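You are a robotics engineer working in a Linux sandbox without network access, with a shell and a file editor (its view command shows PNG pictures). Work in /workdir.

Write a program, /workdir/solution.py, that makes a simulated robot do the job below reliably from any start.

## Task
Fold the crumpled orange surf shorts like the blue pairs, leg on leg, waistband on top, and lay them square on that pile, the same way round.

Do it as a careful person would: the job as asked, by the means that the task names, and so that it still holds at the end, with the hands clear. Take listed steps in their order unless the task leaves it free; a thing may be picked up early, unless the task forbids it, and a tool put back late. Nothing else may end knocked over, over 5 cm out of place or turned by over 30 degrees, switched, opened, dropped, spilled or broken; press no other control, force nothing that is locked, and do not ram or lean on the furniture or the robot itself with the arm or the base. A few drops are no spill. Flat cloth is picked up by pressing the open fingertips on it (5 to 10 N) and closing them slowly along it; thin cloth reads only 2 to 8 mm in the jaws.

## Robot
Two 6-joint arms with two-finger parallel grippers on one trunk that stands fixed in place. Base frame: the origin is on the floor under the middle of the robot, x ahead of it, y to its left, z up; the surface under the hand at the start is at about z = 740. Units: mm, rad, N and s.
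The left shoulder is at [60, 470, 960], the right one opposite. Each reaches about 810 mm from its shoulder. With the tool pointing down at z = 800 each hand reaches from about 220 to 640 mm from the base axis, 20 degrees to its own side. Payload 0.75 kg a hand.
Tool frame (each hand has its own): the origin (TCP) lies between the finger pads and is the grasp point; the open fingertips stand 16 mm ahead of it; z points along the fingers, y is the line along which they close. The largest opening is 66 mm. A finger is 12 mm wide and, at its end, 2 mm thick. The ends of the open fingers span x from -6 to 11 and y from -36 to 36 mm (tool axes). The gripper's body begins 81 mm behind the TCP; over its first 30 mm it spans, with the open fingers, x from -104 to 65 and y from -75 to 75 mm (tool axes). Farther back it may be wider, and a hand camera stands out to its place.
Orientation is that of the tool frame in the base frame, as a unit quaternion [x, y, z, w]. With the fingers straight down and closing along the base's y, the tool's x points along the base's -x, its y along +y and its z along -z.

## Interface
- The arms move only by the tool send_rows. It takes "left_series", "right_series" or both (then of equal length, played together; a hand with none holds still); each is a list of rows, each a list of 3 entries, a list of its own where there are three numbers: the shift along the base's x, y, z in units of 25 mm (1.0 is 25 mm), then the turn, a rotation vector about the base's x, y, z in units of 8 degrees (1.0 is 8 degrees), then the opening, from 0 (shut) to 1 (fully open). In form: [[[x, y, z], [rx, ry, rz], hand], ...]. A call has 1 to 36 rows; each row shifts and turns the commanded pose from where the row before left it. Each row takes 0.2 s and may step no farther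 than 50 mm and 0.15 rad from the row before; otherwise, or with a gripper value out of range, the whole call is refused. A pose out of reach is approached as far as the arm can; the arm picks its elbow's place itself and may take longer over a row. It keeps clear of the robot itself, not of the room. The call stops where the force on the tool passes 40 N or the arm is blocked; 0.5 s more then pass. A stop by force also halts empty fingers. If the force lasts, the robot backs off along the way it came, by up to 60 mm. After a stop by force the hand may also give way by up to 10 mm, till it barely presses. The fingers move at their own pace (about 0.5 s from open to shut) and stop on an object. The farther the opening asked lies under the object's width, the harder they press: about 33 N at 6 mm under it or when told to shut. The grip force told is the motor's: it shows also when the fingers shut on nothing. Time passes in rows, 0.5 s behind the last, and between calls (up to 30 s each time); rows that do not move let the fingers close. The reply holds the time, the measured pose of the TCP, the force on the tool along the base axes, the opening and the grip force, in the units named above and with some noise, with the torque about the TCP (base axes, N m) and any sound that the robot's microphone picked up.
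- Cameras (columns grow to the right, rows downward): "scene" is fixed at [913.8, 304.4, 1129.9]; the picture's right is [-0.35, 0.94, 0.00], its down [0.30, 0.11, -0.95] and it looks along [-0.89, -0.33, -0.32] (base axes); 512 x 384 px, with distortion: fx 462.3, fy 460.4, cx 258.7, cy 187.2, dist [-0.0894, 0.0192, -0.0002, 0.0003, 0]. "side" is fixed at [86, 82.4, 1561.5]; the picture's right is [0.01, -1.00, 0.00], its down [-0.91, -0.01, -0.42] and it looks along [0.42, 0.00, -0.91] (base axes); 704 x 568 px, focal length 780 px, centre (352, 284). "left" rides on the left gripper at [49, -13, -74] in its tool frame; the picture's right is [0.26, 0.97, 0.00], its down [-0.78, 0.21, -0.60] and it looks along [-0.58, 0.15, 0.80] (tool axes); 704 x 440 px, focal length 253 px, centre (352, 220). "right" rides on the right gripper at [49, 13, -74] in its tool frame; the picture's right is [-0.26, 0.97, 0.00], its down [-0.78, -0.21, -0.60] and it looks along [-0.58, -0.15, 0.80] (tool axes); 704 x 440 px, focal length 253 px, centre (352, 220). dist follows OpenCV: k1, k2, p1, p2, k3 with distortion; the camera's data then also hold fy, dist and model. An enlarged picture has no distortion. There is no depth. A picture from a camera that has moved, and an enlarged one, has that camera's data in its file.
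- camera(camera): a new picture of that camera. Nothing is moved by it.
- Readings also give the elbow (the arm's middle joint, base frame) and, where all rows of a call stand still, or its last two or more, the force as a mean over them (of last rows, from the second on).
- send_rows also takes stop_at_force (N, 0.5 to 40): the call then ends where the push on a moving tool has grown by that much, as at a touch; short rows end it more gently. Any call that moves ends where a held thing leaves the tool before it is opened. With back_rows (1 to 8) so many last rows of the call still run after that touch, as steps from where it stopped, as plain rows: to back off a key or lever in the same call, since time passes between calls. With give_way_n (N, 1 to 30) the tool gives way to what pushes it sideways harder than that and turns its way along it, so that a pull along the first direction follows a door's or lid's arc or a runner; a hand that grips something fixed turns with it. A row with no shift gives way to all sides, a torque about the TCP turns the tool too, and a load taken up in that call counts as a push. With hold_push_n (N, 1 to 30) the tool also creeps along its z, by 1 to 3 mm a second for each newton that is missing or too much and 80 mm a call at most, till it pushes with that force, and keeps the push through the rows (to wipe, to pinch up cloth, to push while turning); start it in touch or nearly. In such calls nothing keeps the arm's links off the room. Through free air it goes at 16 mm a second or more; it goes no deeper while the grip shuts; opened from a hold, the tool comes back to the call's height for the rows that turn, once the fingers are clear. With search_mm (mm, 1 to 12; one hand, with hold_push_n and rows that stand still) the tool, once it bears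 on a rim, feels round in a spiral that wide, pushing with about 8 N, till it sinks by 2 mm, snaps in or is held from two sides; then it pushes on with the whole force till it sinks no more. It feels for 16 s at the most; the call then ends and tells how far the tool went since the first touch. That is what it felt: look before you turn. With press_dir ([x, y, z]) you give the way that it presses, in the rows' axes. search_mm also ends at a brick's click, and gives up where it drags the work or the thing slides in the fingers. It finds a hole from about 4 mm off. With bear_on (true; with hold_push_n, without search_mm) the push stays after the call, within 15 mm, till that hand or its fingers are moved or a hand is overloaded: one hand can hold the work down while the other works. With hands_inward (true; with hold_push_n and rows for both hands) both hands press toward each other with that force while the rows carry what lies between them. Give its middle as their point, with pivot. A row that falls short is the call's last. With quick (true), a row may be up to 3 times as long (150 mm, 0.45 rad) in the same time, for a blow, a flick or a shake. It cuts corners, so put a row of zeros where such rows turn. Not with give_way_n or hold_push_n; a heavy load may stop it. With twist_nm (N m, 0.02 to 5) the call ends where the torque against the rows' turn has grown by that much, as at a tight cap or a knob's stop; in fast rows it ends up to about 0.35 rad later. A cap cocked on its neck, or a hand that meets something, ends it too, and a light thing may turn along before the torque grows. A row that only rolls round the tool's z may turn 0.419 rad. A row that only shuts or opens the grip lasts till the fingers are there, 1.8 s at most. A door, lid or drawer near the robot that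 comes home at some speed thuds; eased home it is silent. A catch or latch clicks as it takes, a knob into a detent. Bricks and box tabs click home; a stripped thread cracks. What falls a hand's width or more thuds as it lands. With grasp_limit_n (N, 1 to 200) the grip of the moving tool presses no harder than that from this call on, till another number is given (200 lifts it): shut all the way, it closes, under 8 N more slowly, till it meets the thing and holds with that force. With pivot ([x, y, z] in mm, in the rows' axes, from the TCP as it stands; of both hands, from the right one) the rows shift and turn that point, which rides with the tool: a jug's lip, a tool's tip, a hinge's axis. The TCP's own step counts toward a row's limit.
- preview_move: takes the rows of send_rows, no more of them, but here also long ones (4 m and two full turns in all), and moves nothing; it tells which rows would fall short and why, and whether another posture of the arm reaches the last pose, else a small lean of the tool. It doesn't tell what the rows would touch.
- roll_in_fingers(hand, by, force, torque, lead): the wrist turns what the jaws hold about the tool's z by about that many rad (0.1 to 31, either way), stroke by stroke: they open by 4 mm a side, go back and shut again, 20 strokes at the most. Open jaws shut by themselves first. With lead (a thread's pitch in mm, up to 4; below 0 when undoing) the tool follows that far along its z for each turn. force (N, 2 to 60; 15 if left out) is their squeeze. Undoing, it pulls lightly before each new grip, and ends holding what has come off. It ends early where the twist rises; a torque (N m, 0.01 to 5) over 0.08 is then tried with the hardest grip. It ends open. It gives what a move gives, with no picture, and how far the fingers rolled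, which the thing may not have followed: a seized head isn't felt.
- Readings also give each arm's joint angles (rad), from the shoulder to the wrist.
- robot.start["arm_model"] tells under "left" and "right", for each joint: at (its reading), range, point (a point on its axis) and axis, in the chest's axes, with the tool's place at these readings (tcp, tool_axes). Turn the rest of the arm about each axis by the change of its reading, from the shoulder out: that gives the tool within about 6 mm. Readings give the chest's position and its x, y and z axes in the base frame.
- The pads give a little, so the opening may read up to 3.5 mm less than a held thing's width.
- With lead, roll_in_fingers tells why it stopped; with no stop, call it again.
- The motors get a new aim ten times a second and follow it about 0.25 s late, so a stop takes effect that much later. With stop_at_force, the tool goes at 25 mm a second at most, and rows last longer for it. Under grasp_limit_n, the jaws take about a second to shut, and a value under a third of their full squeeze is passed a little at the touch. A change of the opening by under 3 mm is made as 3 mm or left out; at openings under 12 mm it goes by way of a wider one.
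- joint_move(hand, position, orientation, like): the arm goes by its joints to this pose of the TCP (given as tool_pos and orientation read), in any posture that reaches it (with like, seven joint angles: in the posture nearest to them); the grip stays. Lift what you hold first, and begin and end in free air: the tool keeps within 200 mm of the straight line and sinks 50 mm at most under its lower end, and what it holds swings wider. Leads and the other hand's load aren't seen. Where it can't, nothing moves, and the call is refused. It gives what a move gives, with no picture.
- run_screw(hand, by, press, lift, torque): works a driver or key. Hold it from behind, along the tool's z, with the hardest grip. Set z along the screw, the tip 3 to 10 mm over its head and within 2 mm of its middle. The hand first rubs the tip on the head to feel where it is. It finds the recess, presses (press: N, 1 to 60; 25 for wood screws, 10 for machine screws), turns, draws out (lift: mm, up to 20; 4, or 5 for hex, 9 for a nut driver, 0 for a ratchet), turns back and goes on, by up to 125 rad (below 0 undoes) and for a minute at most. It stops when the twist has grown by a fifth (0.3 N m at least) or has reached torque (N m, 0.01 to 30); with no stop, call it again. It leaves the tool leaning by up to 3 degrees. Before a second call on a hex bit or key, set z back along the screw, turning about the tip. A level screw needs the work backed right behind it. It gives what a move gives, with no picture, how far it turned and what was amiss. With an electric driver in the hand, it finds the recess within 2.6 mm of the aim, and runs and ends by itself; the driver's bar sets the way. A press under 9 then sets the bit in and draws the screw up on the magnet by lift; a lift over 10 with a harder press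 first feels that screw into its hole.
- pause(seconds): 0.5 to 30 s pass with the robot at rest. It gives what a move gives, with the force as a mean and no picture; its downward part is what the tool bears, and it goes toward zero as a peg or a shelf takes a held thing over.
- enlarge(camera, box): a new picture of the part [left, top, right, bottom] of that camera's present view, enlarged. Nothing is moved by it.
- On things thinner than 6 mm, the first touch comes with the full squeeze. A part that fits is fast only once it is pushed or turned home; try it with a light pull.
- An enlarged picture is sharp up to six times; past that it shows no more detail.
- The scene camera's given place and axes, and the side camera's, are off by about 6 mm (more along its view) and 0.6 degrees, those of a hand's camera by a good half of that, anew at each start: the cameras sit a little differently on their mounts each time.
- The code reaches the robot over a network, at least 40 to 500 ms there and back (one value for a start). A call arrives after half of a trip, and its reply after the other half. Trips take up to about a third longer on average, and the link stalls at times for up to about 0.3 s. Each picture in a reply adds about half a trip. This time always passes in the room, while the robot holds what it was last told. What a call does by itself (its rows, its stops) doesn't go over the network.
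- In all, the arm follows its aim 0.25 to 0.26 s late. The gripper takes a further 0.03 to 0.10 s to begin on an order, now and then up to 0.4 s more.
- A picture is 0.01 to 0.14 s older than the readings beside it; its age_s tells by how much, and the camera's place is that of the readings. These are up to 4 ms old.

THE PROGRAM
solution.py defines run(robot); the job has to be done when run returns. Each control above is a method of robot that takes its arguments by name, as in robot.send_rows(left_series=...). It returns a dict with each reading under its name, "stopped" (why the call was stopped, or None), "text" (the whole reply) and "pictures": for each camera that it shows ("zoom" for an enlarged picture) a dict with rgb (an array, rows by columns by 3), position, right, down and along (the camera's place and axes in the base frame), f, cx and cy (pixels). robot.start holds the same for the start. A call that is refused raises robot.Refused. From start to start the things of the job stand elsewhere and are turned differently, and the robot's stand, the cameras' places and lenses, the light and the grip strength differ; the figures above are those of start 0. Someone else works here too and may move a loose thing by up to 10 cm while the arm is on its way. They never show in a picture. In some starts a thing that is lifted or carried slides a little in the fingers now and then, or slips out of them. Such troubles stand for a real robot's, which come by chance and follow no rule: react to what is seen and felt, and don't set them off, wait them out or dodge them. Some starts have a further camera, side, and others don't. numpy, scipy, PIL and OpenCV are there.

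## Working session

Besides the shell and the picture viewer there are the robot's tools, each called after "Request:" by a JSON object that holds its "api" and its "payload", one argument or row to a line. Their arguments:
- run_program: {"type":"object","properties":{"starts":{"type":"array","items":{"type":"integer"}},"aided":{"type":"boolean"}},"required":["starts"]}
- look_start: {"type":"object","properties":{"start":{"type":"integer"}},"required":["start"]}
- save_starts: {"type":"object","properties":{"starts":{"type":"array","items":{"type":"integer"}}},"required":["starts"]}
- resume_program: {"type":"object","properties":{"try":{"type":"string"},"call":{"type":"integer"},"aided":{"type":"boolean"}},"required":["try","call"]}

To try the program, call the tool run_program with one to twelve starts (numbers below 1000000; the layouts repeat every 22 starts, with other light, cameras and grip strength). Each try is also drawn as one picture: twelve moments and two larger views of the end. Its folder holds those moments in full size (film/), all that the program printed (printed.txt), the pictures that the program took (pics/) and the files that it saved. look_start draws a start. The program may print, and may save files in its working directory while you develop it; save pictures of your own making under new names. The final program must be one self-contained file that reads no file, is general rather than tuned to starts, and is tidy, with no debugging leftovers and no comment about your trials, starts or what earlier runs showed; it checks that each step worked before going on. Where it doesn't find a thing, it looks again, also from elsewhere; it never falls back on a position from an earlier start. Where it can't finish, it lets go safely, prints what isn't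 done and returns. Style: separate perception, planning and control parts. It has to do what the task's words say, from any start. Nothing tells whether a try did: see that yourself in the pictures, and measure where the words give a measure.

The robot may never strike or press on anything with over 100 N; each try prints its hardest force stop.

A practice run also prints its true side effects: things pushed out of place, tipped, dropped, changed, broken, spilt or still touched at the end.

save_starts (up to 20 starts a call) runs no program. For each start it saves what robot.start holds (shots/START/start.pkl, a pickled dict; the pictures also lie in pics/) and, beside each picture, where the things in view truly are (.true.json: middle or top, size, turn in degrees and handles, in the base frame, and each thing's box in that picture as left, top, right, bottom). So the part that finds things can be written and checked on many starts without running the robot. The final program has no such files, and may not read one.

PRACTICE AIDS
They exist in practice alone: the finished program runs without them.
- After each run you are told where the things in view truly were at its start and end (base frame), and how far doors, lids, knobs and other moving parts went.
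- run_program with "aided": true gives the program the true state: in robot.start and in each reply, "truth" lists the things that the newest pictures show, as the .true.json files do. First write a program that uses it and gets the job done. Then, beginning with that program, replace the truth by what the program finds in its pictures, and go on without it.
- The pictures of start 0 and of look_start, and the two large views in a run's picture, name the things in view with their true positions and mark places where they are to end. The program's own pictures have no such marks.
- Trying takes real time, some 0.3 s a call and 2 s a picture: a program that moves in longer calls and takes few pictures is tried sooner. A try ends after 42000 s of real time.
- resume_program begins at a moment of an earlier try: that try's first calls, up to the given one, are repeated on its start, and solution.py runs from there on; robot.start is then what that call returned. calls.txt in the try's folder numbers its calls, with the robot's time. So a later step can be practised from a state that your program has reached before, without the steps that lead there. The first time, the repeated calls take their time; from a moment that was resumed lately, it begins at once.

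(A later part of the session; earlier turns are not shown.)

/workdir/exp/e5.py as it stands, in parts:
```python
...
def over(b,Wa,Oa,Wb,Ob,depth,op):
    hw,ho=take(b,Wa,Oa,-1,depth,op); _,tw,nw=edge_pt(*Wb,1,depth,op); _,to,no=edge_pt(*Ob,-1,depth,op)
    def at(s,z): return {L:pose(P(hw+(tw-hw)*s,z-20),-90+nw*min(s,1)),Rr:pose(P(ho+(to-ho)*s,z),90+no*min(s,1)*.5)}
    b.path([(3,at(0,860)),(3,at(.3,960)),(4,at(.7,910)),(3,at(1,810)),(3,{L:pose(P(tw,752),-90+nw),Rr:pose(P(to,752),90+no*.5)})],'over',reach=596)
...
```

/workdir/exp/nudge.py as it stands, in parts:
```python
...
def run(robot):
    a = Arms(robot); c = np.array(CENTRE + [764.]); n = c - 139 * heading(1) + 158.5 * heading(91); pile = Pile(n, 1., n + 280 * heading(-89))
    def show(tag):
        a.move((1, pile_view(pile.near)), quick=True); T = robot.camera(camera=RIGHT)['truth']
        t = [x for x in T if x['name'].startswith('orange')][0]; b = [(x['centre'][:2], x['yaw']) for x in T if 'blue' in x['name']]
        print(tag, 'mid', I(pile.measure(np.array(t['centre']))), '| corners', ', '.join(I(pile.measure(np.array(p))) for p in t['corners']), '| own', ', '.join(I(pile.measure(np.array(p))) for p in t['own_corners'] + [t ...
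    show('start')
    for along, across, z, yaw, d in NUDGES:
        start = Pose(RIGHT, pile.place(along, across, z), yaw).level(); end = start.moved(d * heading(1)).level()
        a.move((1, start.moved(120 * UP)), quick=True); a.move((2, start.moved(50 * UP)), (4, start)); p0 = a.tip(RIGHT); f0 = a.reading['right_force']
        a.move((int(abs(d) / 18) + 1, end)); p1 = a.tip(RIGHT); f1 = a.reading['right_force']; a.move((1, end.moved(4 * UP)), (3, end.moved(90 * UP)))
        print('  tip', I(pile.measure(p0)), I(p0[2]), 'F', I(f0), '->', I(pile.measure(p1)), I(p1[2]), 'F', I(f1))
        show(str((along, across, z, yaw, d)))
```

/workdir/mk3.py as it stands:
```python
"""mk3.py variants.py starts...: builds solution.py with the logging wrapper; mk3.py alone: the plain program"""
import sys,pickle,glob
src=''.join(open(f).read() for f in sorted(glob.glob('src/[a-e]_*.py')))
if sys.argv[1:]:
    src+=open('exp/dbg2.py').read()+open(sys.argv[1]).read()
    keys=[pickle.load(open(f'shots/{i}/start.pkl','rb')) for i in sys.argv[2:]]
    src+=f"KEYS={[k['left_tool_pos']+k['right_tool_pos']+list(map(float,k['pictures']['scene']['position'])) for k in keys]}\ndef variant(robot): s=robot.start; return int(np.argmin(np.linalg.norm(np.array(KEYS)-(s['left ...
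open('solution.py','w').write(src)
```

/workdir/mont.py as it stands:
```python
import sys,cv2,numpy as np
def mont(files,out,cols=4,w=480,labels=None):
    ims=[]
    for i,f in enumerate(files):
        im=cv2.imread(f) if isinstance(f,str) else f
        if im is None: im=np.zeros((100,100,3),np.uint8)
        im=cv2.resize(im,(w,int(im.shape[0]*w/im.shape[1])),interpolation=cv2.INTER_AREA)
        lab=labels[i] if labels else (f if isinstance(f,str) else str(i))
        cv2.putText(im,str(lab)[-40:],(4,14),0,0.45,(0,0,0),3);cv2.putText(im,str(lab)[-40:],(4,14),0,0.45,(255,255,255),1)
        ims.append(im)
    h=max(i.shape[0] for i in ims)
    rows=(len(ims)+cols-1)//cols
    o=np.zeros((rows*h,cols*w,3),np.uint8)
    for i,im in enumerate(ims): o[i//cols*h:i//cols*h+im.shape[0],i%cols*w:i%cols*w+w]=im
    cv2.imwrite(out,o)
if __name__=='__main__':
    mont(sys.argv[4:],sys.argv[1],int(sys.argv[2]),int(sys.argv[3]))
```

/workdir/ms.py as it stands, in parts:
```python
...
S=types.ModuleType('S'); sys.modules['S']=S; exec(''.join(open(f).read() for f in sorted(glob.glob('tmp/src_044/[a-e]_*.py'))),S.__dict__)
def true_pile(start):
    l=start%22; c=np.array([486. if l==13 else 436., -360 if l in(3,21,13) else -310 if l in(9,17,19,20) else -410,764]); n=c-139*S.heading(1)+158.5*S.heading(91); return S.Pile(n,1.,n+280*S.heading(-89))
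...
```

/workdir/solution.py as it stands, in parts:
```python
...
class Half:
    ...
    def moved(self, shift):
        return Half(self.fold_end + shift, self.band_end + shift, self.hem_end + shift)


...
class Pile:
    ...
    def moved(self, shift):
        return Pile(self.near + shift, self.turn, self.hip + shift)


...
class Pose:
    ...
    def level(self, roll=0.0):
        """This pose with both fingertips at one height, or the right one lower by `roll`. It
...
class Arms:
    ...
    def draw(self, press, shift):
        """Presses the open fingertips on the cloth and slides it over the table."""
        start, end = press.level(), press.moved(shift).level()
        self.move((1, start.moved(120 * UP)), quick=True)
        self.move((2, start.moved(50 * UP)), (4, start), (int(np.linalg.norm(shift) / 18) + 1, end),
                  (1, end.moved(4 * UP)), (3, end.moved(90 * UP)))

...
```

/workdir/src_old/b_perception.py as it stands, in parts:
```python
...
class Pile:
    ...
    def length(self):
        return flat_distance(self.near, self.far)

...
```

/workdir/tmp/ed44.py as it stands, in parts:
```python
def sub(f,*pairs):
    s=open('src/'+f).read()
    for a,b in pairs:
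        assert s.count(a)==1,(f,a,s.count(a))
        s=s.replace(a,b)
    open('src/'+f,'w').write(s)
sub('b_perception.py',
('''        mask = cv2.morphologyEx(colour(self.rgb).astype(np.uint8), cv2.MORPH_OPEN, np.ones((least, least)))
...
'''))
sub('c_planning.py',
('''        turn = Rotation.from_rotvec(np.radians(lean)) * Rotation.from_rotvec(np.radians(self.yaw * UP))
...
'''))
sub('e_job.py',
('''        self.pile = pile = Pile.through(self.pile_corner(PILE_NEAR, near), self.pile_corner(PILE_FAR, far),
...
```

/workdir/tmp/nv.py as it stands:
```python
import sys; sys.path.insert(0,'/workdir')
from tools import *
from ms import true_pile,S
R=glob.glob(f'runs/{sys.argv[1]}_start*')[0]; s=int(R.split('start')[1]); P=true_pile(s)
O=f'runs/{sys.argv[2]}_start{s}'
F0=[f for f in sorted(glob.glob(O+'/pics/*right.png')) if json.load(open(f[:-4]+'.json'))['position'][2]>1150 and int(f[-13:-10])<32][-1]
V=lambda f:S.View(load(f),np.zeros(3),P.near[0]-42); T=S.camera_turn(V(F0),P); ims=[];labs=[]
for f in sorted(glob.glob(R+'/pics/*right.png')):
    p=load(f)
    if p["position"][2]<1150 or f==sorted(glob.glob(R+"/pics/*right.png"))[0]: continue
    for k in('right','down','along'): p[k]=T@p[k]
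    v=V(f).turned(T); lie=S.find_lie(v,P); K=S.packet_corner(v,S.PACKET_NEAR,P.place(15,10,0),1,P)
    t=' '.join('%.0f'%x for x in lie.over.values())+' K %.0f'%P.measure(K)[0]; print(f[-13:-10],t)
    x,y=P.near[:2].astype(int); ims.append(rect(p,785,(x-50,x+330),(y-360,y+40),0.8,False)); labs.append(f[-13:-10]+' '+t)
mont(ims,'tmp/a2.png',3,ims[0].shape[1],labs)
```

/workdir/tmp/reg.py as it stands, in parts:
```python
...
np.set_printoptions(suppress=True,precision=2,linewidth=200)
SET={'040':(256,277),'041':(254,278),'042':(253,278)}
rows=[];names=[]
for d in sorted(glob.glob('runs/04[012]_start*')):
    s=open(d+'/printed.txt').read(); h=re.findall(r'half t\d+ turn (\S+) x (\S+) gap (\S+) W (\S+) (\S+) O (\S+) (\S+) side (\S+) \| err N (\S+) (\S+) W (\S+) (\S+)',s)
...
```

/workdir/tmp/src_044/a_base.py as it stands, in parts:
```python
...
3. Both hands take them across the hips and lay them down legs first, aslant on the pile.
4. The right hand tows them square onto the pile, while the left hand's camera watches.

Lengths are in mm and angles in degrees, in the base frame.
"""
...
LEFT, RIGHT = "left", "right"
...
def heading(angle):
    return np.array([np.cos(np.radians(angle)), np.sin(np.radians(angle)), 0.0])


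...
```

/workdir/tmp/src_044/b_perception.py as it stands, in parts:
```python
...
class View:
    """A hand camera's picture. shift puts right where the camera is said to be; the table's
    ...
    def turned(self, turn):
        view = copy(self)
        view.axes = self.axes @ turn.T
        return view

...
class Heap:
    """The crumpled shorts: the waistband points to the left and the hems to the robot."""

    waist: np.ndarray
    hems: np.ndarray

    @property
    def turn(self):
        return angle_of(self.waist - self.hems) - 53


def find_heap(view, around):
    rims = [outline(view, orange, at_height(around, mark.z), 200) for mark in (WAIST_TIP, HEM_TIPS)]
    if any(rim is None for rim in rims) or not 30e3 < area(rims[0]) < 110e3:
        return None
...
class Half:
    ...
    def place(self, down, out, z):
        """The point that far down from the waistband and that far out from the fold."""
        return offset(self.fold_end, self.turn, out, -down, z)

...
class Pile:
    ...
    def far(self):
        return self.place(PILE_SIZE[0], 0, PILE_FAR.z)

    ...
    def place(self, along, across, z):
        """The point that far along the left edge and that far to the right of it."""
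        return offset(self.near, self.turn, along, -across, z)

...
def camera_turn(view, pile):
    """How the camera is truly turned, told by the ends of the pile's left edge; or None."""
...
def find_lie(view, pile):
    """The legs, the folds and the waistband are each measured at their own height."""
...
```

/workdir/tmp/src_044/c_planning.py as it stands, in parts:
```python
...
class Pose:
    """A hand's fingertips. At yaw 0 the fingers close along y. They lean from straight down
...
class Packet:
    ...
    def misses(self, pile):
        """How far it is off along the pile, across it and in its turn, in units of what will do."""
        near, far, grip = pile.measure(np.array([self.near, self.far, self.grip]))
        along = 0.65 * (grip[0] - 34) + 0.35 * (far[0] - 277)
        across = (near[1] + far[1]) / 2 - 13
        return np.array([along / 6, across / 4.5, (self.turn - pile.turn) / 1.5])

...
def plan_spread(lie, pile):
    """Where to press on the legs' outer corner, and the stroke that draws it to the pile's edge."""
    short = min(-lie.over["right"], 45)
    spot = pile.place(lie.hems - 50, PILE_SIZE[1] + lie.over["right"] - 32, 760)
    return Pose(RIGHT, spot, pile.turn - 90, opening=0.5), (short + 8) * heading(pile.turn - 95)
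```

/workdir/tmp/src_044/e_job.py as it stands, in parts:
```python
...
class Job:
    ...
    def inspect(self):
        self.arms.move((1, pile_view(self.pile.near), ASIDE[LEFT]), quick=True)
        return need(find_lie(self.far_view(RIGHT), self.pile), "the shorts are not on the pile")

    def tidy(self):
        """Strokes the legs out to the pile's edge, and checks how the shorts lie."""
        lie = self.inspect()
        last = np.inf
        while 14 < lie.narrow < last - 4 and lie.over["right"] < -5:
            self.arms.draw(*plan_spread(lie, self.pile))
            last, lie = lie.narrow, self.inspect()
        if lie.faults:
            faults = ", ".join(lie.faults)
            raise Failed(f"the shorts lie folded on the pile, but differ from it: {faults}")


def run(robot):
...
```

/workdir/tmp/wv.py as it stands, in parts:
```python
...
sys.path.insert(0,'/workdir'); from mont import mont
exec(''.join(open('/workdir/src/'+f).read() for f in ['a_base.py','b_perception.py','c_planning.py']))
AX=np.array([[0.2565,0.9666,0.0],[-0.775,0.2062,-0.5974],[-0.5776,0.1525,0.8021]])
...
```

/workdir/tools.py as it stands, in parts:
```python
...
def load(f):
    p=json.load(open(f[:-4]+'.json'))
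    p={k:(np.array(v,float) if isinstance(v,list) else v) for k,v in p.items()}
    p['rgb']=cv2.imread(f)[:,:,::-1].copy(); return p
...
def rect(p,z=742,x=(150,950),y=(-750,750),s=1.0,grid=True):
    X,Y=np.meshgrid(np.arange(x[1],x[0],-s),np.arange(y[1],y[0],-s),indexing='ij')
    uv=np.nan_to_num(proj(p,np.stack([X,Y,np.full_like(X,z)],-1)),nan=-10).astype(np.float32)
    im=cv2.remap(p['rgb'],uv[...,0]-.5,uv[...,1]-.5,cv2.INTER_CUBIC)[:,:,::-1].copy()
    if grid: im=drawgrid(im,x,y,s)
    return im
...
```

View /workdir/tmp/a2.png

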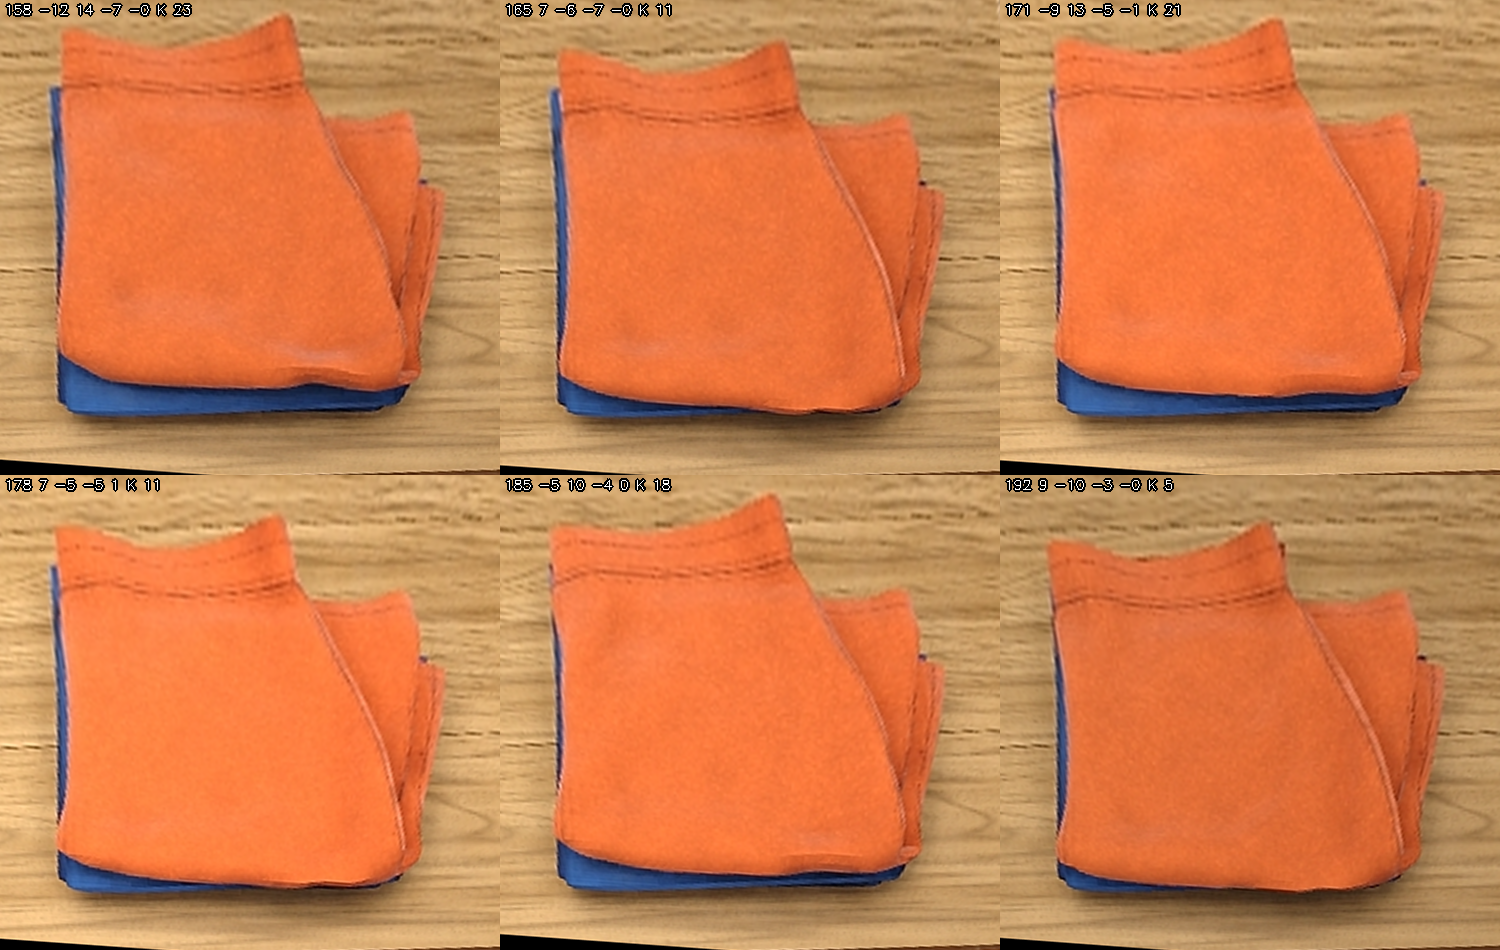

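```bash
cd /workdir; cat > tmp/ed47.py <<'E'
exec(open('tmp/ed44.py').read().split("sub('b_perception.py'")[0])
sub('a_base.py',
('''4. The right hand tows them square onto the pile, while the left hand's camera watches.
''','''4. The right hand tows them square onto the pile, while the left hand's camera watches.
5. Where an edge is still off, the open fingertips stroke it into place.
'''))
sub('b_perception.py',
('''    @property
    def faults(self):
''','''    @property
    def ahead(self):
        """How far the shorts lie beyond the middle of the pile's length."""
        return (self.over["far"] - self.over["near"]) / 2

    @property
    def faults(self):
'''))
sub('c_planning.py',
('0.65 * (grip[0] - 34) + 0.35 * (far[0] - 277)','0.65 * (grip[0] - 32) + 0.35 * (far[0] - 275)'),
('''    return Pose(RIGHT, spot, pile.turn - 90, opening=0.5), (short + 8) * heading(pile.turn - 95)
''','''    return Pose(RIGHT, spot, pile.turn - 90, opening=0.5), (short + 8) * heading(pile.turn - 95)


def plan_centre(lie, pile):
    """Where to press on the upper flap, and the stroke that draws it to the pile's middle. The
    fingers pull at its leading end; the arm gives some way before the cloth follows."""
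    along, course, give = (85, 180, 17) if lie.ahead > 0 else (185, 0, 11)
    stroke = (min(abs(lie.ahead), 30) + give) * heading(pile.turn + course)
    return Pose(RIGHT, pile.place(along, 100, 775), pile.turn), stroke
'''))
sub('e_job.py',
('''        """Strokes the legs out to the pile's edge, and checks how the shorts lie."""
''','''        """Strokes the legs out to the pile's edge and the flap to its middle, and checks them."""
'''),
('''            last, lie = lie.narrow, self.inspect()
''','''            last, lie = lie.narrow, self.inspect()
        for tolerance in (6, 8, 10):
            if abs(lie.ahead) > tolerance:
                self.arms.draw(*plan_centre(lie, self.pile))
                lie = self.inspect()
'''))
E
python tmp/ed47.py; python mk3.py; awk 'length>100{print FILENAME": "FNR": "length": "$0}' solution.py; python dry5.py 22 13 9; mkdir -p tmp/src_047; cp src/*.py tmp/src_047/
```

```text
== start 22
Not done: the shorts lie folded on the pile, but differ from it: near edge by 18 mm, far edge by -32 mm, left edge by 19 mm
cpu 13.5

== start 13
Not done: the shorts lie folded on the pile, but differ from it: near edge by 17 mm, far edge by -33 mm, left edge by 19 mm
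cpu 14.4

== start 9
Not done: the shorts lie folded on the pile, but differ from it: near edge by 18 mm, far edge by -32 mm, left edge by 19 mm
cpu 13.9
```

Request:
{"api": "run_program", "payload": {
  "starts": [212,213,214,215,216,217,218,219,220,221,229,233],
  "aided": false
}}

```text
start 212: the program ran to its end; ended at 152 s after 123 calls; force stops 0; side effects: none; picture: runs/047_start212/film.png
truly, at the start (base frame, mm): orange surf shorts middle [448.0, 134.0, 767.0], its own corners (two of the hem, then the upper outer ends) [[486.0, 91.0, 741.0], [499.0, 214.0, 741.0], [494.0, 157.0, 753.0], [536.0, 120.0, 741.0]], the middle of its top edge [495.0, 269.0, 773.0], 24% lying open; folded blue shorts middle [436.0, -410.0, 764.0], turned -89.0 degrees; folded blue shorts middle [428.0, -413.0, 748.0], turned -91.0 degrees
truly, at the end (base frame, mm): orange surf shorts middle [424.0, -395.0, 783.0], its own corners (two of the hem, then the upper outer ends) [[457.0, -562.0, 776.0], [487.0, -556.0, 786.0], [557.0, -448.0, 776.0], [567.0, -439.0, 810.0]], the middle of its top edge [571.0, -268.0, 791.0], 30% lying open
The shorts lie folded on the pile.

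start 213: the program ran to its end; ended at 170 s after 116 calls; force stops 0; side effects: none; picture: runs/047_start213/film.png
truly, at the start (base frame, mm): orange surf shorts middle [465.0, 72.0, 767.0], its own corners (two of the hem, then the upper outer ends) [[511.0, 37.0, 741.0], [497.0, 161.0, 741.0], [504.0, 103.0, 753.0], [554.0, 77.0, 741.0]], the middle of its top edge [481.0, 213.0, 773.0], 24% lying open; folded blue shorts middle [436.0, -410.0, 764.0], turned -89.0 degrees; folded blue shorts middle [428.0, -413.0, 748.0], turned -91.0 degrees
truly, at the end (base frame, mm): orange surf shorts middle [431.0, -395.0, 783.0], its own corners (two of the hem, then the upper outer ends) [[476.0, -565.0, 775.0], [503.0, -563.0, 776.0], [565.0, -458.0, 784.0], [552.0, -438.0, 816.0]], the middle of its top edge [570.0, -281.0, 794.0], 30% lying open
The shorts lie folded on the pile.

start 214: the program ran to its end; ended at 169 s after 114 calls; force stops 0; side effects: none; picture: runs/047_start214/film.png
truly, at the start (base frame, mm): orange surf shorts middle [455.0, 94.0, 767.0], its own corners (two of the hem, then the upper outer ends) [[507.0, 70.0, 741.0], [468.0, 187.0, 741.0], [487.0, 133.0, 753.0], [541.0, 117.0, 741.0]], the middle of its top edge [441.0, 236.0, 773.0], 24% lying open; folded blue shorts middle [436.0, -410.0, 764.0], turned -89.0 degrees; folded blue shorts middle [428.0, -413.0, 748.0], turned -91.0 degrees
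truly, at the end (base frame, mm): orange surf shorts middle [414.0, -396.0, 782.0], its own corners (two of the hem, then the upper outer ends) [[443.0, -563.0, 776.0], [472.0, -549.0, 781.0], [566.0, -450.0, 776.0], [567.0, -434.0, 809.0]], the middle of its top edge [564.0, -270.0, 786.0], 31% lying open
The shorts lie folded on the pile.

start 215: the program ran to its end; ended at 173 s after 124 calls; force stops 0; side effects: none; picture: runs/047_start215/film.png
truly, at the start (base frame, mm): orange surf shorts middle [437.0, 127.0, 767.0], its own corners (two of the hem, then the upper outer ends) [[483.0, 91.0, 741.0], [472.0, 215.0, 741.0], [477.0, 157.0, 753.0], [526.0, 129.0, 741.0]], the middle of its top edge [457.0, 268.0, 773.0], 24% lying open; folded blue shorts middle [436.0, -310.0, 764.0], turned -89.0 degrees; folded blue shorts middle [428.0, -313.0, 748.0], turned -91.0 degrees
truly, at the end (base frame, mm): orange surf shorts middle [414.0, -286.0, 784.0], its own corners (two of the hem, then the upper outer ends) [[447.0, -447.0, 774.0], [424.0, -470.0, 779.0], [585.0, -332.0, 779.0], [549.0, -337.0, 804.0]], the middle of its top edge [565.0, -164.0, 799.0], 31% lying open
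The shorts lie folded on the pile.

start 216: the program ran to its end; ended at 152 s after 132 calls; force stops 0; side effects: none; picture: runs/047_start216/film.png
truly, at the start (base frame, mm): orange surf shorts middle [476.0, 23.0, 767.0], its own corners (two of the hem, then the upper outer ends) [[518.0, -17.0, 741.0], [519.0, 108.0, 741.0], [519.0, 50.0, 753.0], [565.0, 17.0, 741.0]], the middle of its top edge [509.0, 162.0, 773.0], 24% lying open; folded blue shorts middle [436.0, -410.0, 764.0], turned -89.0 degrees; folded blue shorts middle [428.0, -413.0, 748.0], turned -91.0 degrees
truly, at the end (base frame, mm): orange surf shorts middle [427.0, -390.0, 783.0], its own corners (two of the hem, then the upper outer ends) [[497.0, -548.0, 776.0], [506.0, -540.0, 785.0], [565.0, -451.0, 778.0], [551.0, -442.0, 817.0]], the middle of its top edge [564.0, -269.0, 799.0], 28% lying open
The shorts lie folded on the pile.

start 217: the program ran to its end; ended at 147 s after 125 calls; force stops 0; side effects: none; picture: runs/047_start217/film.png
truly, at the start (base frame, mm): orange surf shorts middle [452.0, 200.0, 767.0], its own corners (two of the hem, then the upper outer ends) [[504.0, 173.0, 741.0], [469.0, 293.0, 741.0], [486.0, 237.0, 753.0], [539.0, 219.0, 741.0]], the middle of its top edge [445.0, 342.0, 773.0], 24% lying open; folded blue shorts middle [436.0, -310.0, 764.0], turned -89.0 degrees; folded blue shorts middle [428.0, -313.0, 748.0], turned -91.0 degrees
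truly, at the end (base frame, mm): orange surf shorts middle [429.0, -298.0, 783.0], its own corners (two of the hem, then the upper outer ends) [[456.0, -458.0, 778.0], [486.0, -457.0, 784.0], [580.0, -348.0, 778.0], [574.0, -350.0, 809.0]], the middle of its top edge [581.0, -179.0, 795.0], 31% lying open
The shorts lie folded on the pile.

start 218: the program ran to its end; ended at 157 s after 129 calls; force stops 0; side effects: none; picture: runs/047_start218/film.png
truly, at the start (base frame, mm): orange surf shorts middle [452.0, 207.0, 767.0], its own corners (two of the hem, then the upper outer ends) [[488.0, 163.0, 741.0], [503.0, 286.0, 741.0], [497.0, 229.0, 753.0], [539.0, 192.0, 741.0]], the middle of its top edge [500.0, 341.0, 773.0], 24% lying open; folded blue shorts middle [436.0, -310.0, 764.0], turned -89.0 degrees; folded blue shorts middle [428.0, -313.0, 748.0], turned -91.0 degrees
truly, at the end (base frame, mm): orange surf shorts middle [421.0, -290.0, 783.0], its own corners (two of the hem, then the upper outer ends) [[461.0, -440.0, 783.0], [503.0, -417.0, 783.0], [573.0, -344.0, 776.0], [566.0, -342.0, 813.0]], the middle of its top edge [566.0, -169.0, 804.0], 30% lying open
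The shorts lie folded on the pile.

start 219: the program ran to its end; ended at 145 s after 126 calls; force stops 0; side effects: none; picture: runs/047_start219/film.png
truly, at the start (base frame, mm): orange surf shorts middle [482.0, 81.0, 767.0], its own corners (two of the hem, then the upper outer ends) [[515.0, 34.0, 741.0], [541.0, 155.0, 741.0], [529.0, 99.0, 753.0], [568.0, 58.0, 741.0]], the middle of its top edge [542.0, 210.0, 773.0], 24% lying open; folded blue shorts middle [436.0, -360.0, 764.0], turned -89.0 degrees; folded blue shorts middle [428.0, -363.0, 748.0], turned -91.0 degrees
truly, at the end (base frame, mm): orange surf shorts middle [430.0, -346.0, 784.0], its own corners (two of the hem, then the upper outer ends) [[469.0, -497.0, 781.0], [505.0, -492.0, 774.0], [573.0, -407.0, 775.0], [570.0, -395.0, 812.0]], the middle of its top edge [582.0, -217.0, 789.0], 30% lying open
The shorts lie folded on the pile.

start 220: the program ran to its end; ended at 154 s after 120 calls; force stops 0; side effects: none; picture: runs/047_start220/film.png
truly, at the start (base frame, mm): orange surf shorts middle [443.0, 123.0, 767.0], its own corners (two of the hem, then the upper outer ends) [[492.0, 92.0, 741.0], [467.0, 214.0, 741.0], [479.0, 158.0, 753.0], [531.0, 136.0, 741.0]], the middle of its top edge [446.0, 265.0, 773.0], 24% lying open; folded blue shorts middle [436.0, -410.0, 764.0], turned -89.0 degrees; folded blue shorts middle [428.0, -413.0, 748.0], turned -91.0 degrees
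truly, at the end (base frame, mm): orange surf shorts middle [421.0, -388.0, 783.0], its own corners (two of the hem, then the upper outer ends) [[466.0, -553.0, 774.0], [467.0, -561.0, 799.0], [573.0, -444.0, 782.0], [555.0, -436.0, 807.0]], the middle of its top edge [567.0, -262.0, 794.0], 30% lying open
The shorts lie folded on the pile.

start 221: the program ran to its end; ended at 130 s after 111 calls; force stops 0; side effects: none; picture: runs/047_start221/film.png
truly, at the start (base frame, mm): orange surf shorts middle [470.0, 75.0, 767.0], its own corners (two of the hem, then the upper outer ends) [[508.0, 32.0, 741.0], [521.0, 155.0, 741.0], [515.0, 98.0, 753.0], [558.0, 61.0, 741.0]], the middle of its top edge [516.0, 210.0, 773.0], 24% lying open; folded blue shorts middle [436.0, -410.0, 764.0], turned -89.0 degrees; folded blue shorts middle [428.0, -413.0, 748.0], turned -91.0 degrees
truly, at the end (base frame, mm): orange surf shorts middle [429.0, -396.0, 784.0], its own corners (two of the hem, then the upper outer ends) [[489.0, -550.0, 774.0], [476.0, -572.0, 784.0], [558.0, -453.0, 776.0], [563.0, -441.0, 809.0]], the middle of its top edge [574.0, -264.0, 787.0], 29% lying open
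The shorts lie folded on the pile.

start 229: the program ran to its end; ended at 147 s after 128 calls; force stops 0; side effects: none; picture: runs/047_start229/film.png
truly, at the start (base frame, mm): orange surf shorts middle [478.0, 160.0, 767.0], its own corners (two of the hem, then the upper outer ends) [[530.0, 135.0, 741.0], [491.0, 253.0, 741.0], [510.0, 199.0, 753.0], [564.0, 183.0, 741.0]], the middle of its top edge [465.0, 302.0, 774.0], 24% lying open; folded blue shorts middle [436.0, -310.0, 764.0], turned -89.0 degrees; folded blue shorts middle [428.0, -313.0, 748.0], turned -91.0 degrees
truly, at the end (base frame, mm): orange surf shorts middle [422.0, -293.0, 783.0], its own corners (two of the hem, then the upper outer ends) [[446.0, -453.0, 783.0], [502.0, -438.0, 774.0], [567.0, -346.0, 778.0], [563.0, -344.0, 812.0]], the middle of its top edge [570.0, -169.0, 799.0], 30% lying open
The shorts lie folded on the pile.

start 233: the program ran to its end; ended at 185 s after 130 calls; force stops 0; side effects: none; picture: runs/047_start233/film.png
truly, at the start (base frame, mm): orange surf shorts middle [498.0, 135.0, 767.0], its own corners (two of the hem, then the upper outer ends) [[531.0, 88.0, 741.0], [556.0, 210.0, 741.0], [545.0, 153.0, 753.0], [584.0, 112.0, 741.0]], the middle of its top edge [557.0, 265.0, 774.0], 24% lying open; folded blue shorts middle [486.0, -360.0, 764.0], turned -89.0 degrees; folded blue shorts middle [478.0, -363.0, 748.0], turned -91.0 degrees
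truly, at the end (base frame, mm): orange surf shorts middle [472.0, -339.0, 784.0], its own corners (two of the hem, then the upper outer ends) [[532.0, -496.0, 776.0], [530.0, -494.0, 790.0], [629.0, -375.0, 777.0], [606.0, -403.0, 805.0]], the middle of its top edge [615.0, -223.0, 807.0], 30% lying open
The shorts lie folded on the pile.
```

```bash
cd /workdir; python ms.py 047; cat > ev.py <<'E'
"""ev.py RUN starts: the last view over the pile, put right by the pile as seen at the start, with the pile's outline"""
import sys
from tools import *
from ms import true_pile,S
ims=[];labs=[]
for R in [d for d in sorted(glob.glob(f'runs/{sys.argv[1]}_start*')) if not sys.argv[2:] or d.split('start')[1] in sys.argv[2:]]:
    s=int(R.split('start')[1]); P=true_pile(s)
    F=[f for f in sorted(glob.glob(R+'/pics/*right.png')) if json.load(open(f[:-4]+'.json'))['position'][2]>1150]
    V=lambda f:S.View(load(f),np.zeros(3),P.near[0]-42); T=S.camera_turn(V([f for f in F if int(f[-13:-10])<32][-1]),P); p=load(F[-1])
    for k in('right','down','along'): p[k]=T@p[k]
    lie=S.find_lie(V(F[-1]).turned(T),P); x,y=P.near[:2].astype(int); im=rect(p,790,(x-45,x+325),(y-355,y+40),1.0,False)
    q=np.array([P.place(a,b,0)[:2] for a,b in((0,0),(278,0),(278,317),(0,317))]); cv2.polylines(im,[np.round(np.c_[y+40-q[:,1],x+325-q[:,0]]).astype(np.int32)],True,(255,255,255),1)
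    ims.append(im); labs.append(f'{s} '+(' '.join('%.0f'%v for v in lie.over.values()) if lie else '-'))
mont(ims,'tmp/a2.png',4,ims[0].shape[1],labs)
E
python ev.py 047
```

```text
212 14    3    3   -3    3 K  21   3
213 15  -17    8   -4   -8 K  37   4 ->   -3   -5   -5   -8 K  27   4
214 16   11   -7   -3   -2 K   3   4 ->    9    0   -3   -1 K   6   5
215 17   14   -4    5    1 K  11  -6 ->   14   -4    4    1 K   9  -5 ->   13   -5    5    0 K  10  -6
216 18  -16    5   10  -25 K  27 -12 ->  -15    8    9  -16 K  29 -11 ->  -13    5    7  -17 K  28  -8 ->   -7   -3    6  -16 K  20  -7
217 19   -1   13   -5    9 K  15   4
218 20   -3    9   -2  -15 K   3   2 ->   -3   10   -2  -11 K   4   2 ->   -1    6   -4  -10 K   2   3
219 21   -3    6   -5   -2 K  19   4
220  0    8   -9    8   -3 K   9 -10 ->    6   -5   14   -5 K  17 -16
221  1  -11    2   -0    4 K  24   0
229  9    9   -0   -2   -0 K  14   2
233 13    3  -10    2  -24 K  11  -3 ->    2   -9    2  -20 K  13  -2
```

View /workdir/tmp/a2.png

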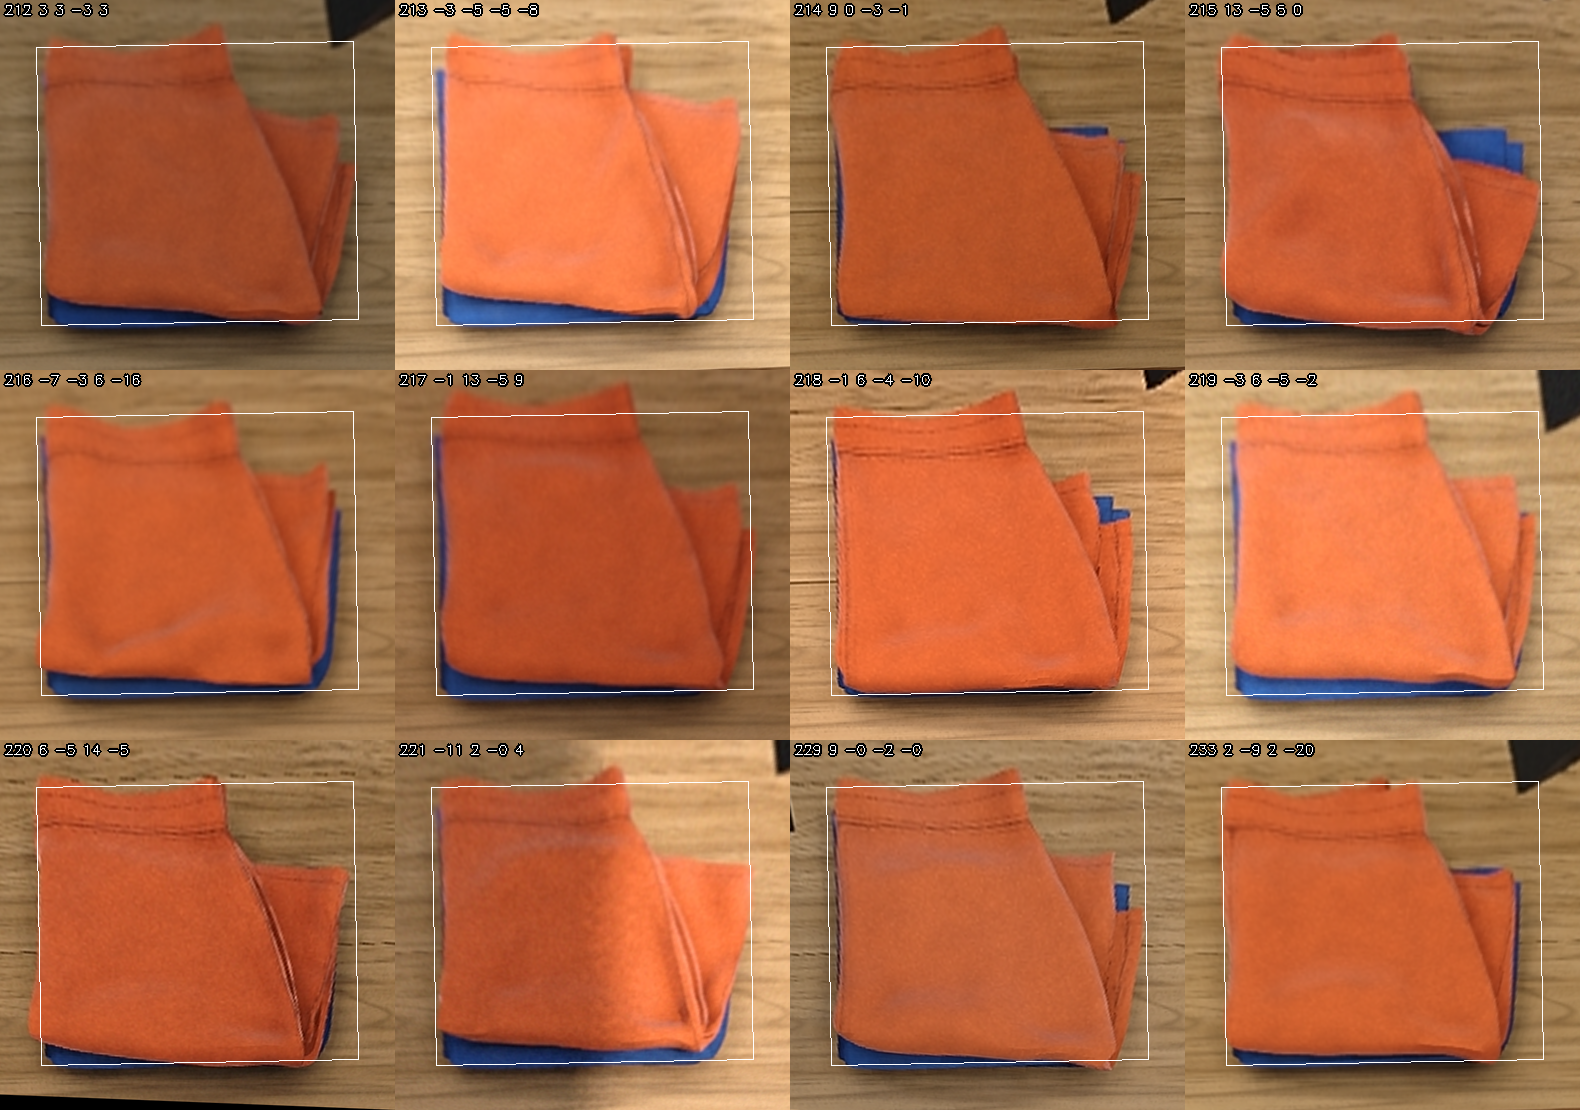

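```bash
cd /workdir; python - <<'E'
s=open('exp/nudge.py').read()
s=s.replace("for along, across, z, yaw, d in NUDGES:","for along, across, z, yaw, opening, course, d in NUDGES:").replace("Pose(RIGHT, pile.place(along, across, z), yaw).level(); end = start.moved(d * heading(1)).level()","Pose(RIGHT, pile.place(along, across, z), yaw, opening=opening).level(); end = start.moved(d * heading(1 + course)).level()").replace("str((along, across, z, yaw, d))","str((along, across, z, course, d))")
open('exp/nudge.py','w').write(s)
E
python mk3.py; cat exp/nudge.py >> solution.py; echo "CENTRE=[486.,-360.]; NUDGES=[(140,265,769,-90,.5,-95,38),(140,270,764,-90,.5,-95,30)]" >> solution.py; tail -14 runs/047_start233/calls.txt
```

```text
117 165.2 s camera
118 167.1 s send_rows
119 167.4 s camera
120 169.0 s send_rows
121 169.2 s camera
122 170.8 s send_rows
123 171.1 s camera
124 173.7 s send_rows
125 175.9 s send_rows
126 176.2 s camera
127 178.7 s send_rows
128 182.0 s send_rows
129 184.2 s send_rows
130 184.5 s camera
```

Request:
{"api": "resume_program", "payload": {
  "try": "047_start233",
  "call": 126,
  "aided": true
}}

```text
start 233: the program ran to its end; ended at 198 s after 14 calls; force stops 0; side effects: none; picture: runs/048_start233/film.png
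truly, at the start (base frame, mm): orange surf shorts middle [498.0, 135.0, 767.0], its own corners (two of the hem, then the upper outer ends) [[531.0, 88.0, 741.0], [556.0, 210.0, 741.0], [545.0, 153.0, 753.0], [584.0, 112.0, 741.0]], the middle of its top edge [557.0, 265.0, 774.0], 24% lying open; folded blue shorts middle [486.0, -360.0, 764.0], turned -89.0 degrees; folded blue shorts middle [478.0, -363.0, 748.0], turned -91.0 degrees
truly, at the end (base frame, mm): orange surf shorts middle [472.0, -345.0, 783.0], its own corners (two of the hem, then the upper outer ends) [[532.0, -498.0, 775.0], [530.0, -502.0, 789.0], [630.0, -381.0, 778.0], [606.0, -409.0, 805.0]], the middle of its top edge [611.0, -228.0, 807.0], 30% lying open
start mid 125 137 | corners -8 271, 184 294, 276 14, 18 4 | own 184 294, 182 284, 282 176, 257 204, 270 23 top 812.0 []
  tip 142 260 776 F -2 -1 10 -> 143 275 776 F 2 8 11
(140, 265, 769, -95, 38) mid 125 139 | corners -9 272, 181 301, 276 15, 19 6 | own 184 295, 181 297, 283 177, 258 205, 268 24 top 812.0 []
  tip 141 264 776 F -5 1 22 -> 142 268 776 F -2 8 17
(140, 270, 764, -95, 30) mid 125 143 | corners -9 274, 180 304, 273 20, 21 10 | own 183 297, 181 301, 283 182, 258 210, 266 29 top 814.0 []
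```

```bash
cd /workdir; python tmp/nv.py 048 047
```

```text
154 2 -6 3 -24 K 12
161 2 -6 2 -19 K 13
168 4 -9 -1 -16 K 14
```

View /workdir/tmp/a2.png

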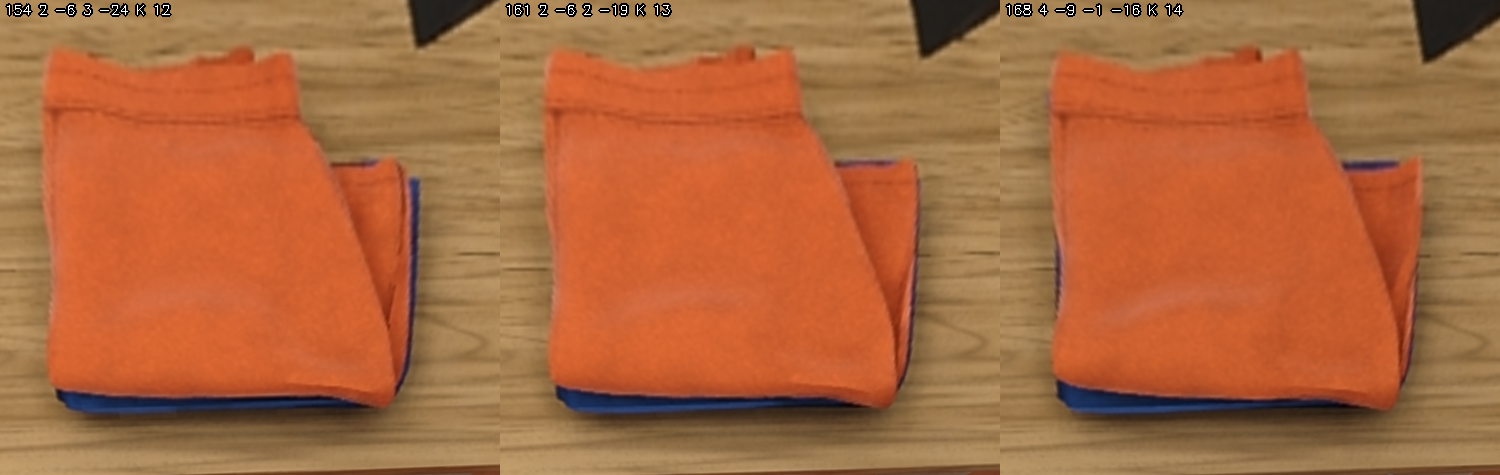

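```bash
cd /workdir; sed -i "s/SET={'040':(256,277),'041':(254,278),'042':(253,278)}/SET={'040':(256,277),'041':(254,278),'042':(253,278),'043':(252,277)}/; s/04\[012\]_start/04[0123]_start/" tmp/reg.py; cat >> tmp/reg.py <<'E'
for n,r in sorted(zip(names,rows),key=lambda q:q[1]['width'])[:12]: print(n,int(n.split('start')[1])%22,{k:round(float(v)) for k,v in r.items()})
E
python tmp/reg.py | cut -c1-230 | grep -v "^   " ; python tmp/reg.py | sed -n 1,7p
```

```text
width mean -8.6 sd 10.4
WN mean -6.6 sd 6.5
length mean -3.0 sd 12.5
plen mean -1.3 sd 10.5
hems mean 218.9 sd 13.5
skew mean 11.4 sd 9.8
{'turn': np.float64(-3.9), 'x': np.float64(296.0), 'gap': np.float64(383.6), 'Wd': np.float64(-1.3), 'Wo': np.float64(185.8), 'D': np.float64(556.7), 'side': np.float64(484.2), 'span': np.float64(189.8), 'roll': np.float64(-1.7), 
043_start123 13 {'turn': -10, 'x': 358, 'gap': 360, 'Wd': -19, 'Wo': 196, 'D': 571, 'side': 513, 'span': 196, 'roll': -4, 'width': -39, 'WN': -18, 'length': -18, 'plen': -23, 'hems': 218, 'skew': 18, 'two': 1}
042_start84 18 {'turn': -6, 'x': 300, 'gap': 386, 'Wd': -11, 'Wo': 183, 'D': 564, 'side': 502, 'span': 188, 'roll': 2, 'width': -30, 'WN': -20, 'length': -23, 'plen': -30, 'hems': 246, 'skew': 13, 'two': 1}
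041_start35 13 {'turn': -5, 'x': 353, 'gap': 360, 'Wd': -8, 'Wo': 192, 'D': 558, 'side': 491, 'span': 188, 'roll': -4, 'width': -28, 'WN': -7, 'length': -7, 'plen': -13, 'hems': 232, 'skew': 18, 'two': 1}
042_start87 21 {'turn': -8, 'x': 289, 'gap': 383, 'Wd': -11, 'Wo': 183, 'D': 573, 'side': 510, 'span': 183, 'roll': -5, 'width': -24, 'WN': 1, 'length': 4, 'plen': -7, 'hems': 213, 'skew': 30, 'two': 1}
042_start66 0 {'turn': -5, 'x': 289, 'gap': 389, 'Wd': -9, 'Wo': 188, 'D': 550, 'side': 485, 'span': 196, 'roll': -1, 'width': -21, 'WN': -10, 'length': -9, 'plen': -12, 'hems': 233, 'skew': 14, 'two': 1}
042_start79 13 {'turn': -11, 'x': 373, 'gap': 378, 'Wd': -9, 'Wo': 188, 'D': 587, 'side': 520, 'span': 186, 'roll': -4, 'width': -20, 'WN': -21, 'length': -17, 'plen': -18, 'hems': 220, 'skew': 25, 'two': 1}
040_start41 19 {'turn': -2, 'x': 293, 'gap': 385, 'Wd': -2, 'Wo': 185, 'D': 540, 'side': 468, 'span': 186, 'roll': 0, 'width': -19, 'WN': 0, 'length': -4, 'plen': 6, 'hems': 232, 'skew': 17, 'two': 0}
040_start35 13 {'turn': -7, 'x': 349, 'gap': 371, 'Wd': -15, 'Wo': 191, 'D': 553, 'side': 493, 'span': 208, 'roll': -4, 'width': -18, 'WN': -14, 'length': 17, 'plen': 1, 'hems': 222, 'skew': 34, 'two': 0}
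042_start72 6 {'turn': -2, 'x': 290, 'gap': 388, 'Wd': -1, 'Wo': 187, 'D': 545, 'side': 472, 'span': 179, 'roll': 2, 'width': -16, 'WN': -7, 'length': -15, 'plen': -7, 'hems': 250, 'skew': 5, 'two': 1}
043_start109 21 {'turn': -4, 'x': 284, 'gap': 386, 'Wd': 2, 'Wo': 183, 'D': 555, 'side': 479, 'span': 201, 'roll': -4, 'width': -16, 'WN': -4, 'length': 9, 'plen': 10, 'hems': 208, 'skew': 24, 'two': 1}
041_start60 16 {'turn': -3, 'x': 283, 'gap': 382, 'Wd': 1, 'Wo': 189, 'D': 556, 'side': 481, 'span': 194, 'roll': -4, 'width': -16, 'WN': -1, 'length': -12, 'plen': -9, 'hems': 216, 'skew': 18, 'two': 1}
041_start64 20 {'turn': -1, 'x': 276, 'gap': 386, 'Wd': 0, 'Wo': 183, 'D': 545, 'side': 472, 'span': 191, 'roll': -2, 'width': -16, 'WN': -5, 'length': -4, 'plen': 1, 'hems': 217, 'skew': 12, 'two': 1}
width mean -8.6 sd 10.4
   7.4 ('Wd',) [1.03]
   8.6 ('turn',) [2.33]
   8.8 ('x',) [-0.25]
   7.2 ('Wd', 'Wo') [ 0.96 -0.55]
   7.2 ('gap', 'Wd') [0.19 0.98]
   7.3 ('x', 'Wd') [-0.08  0.89]
```

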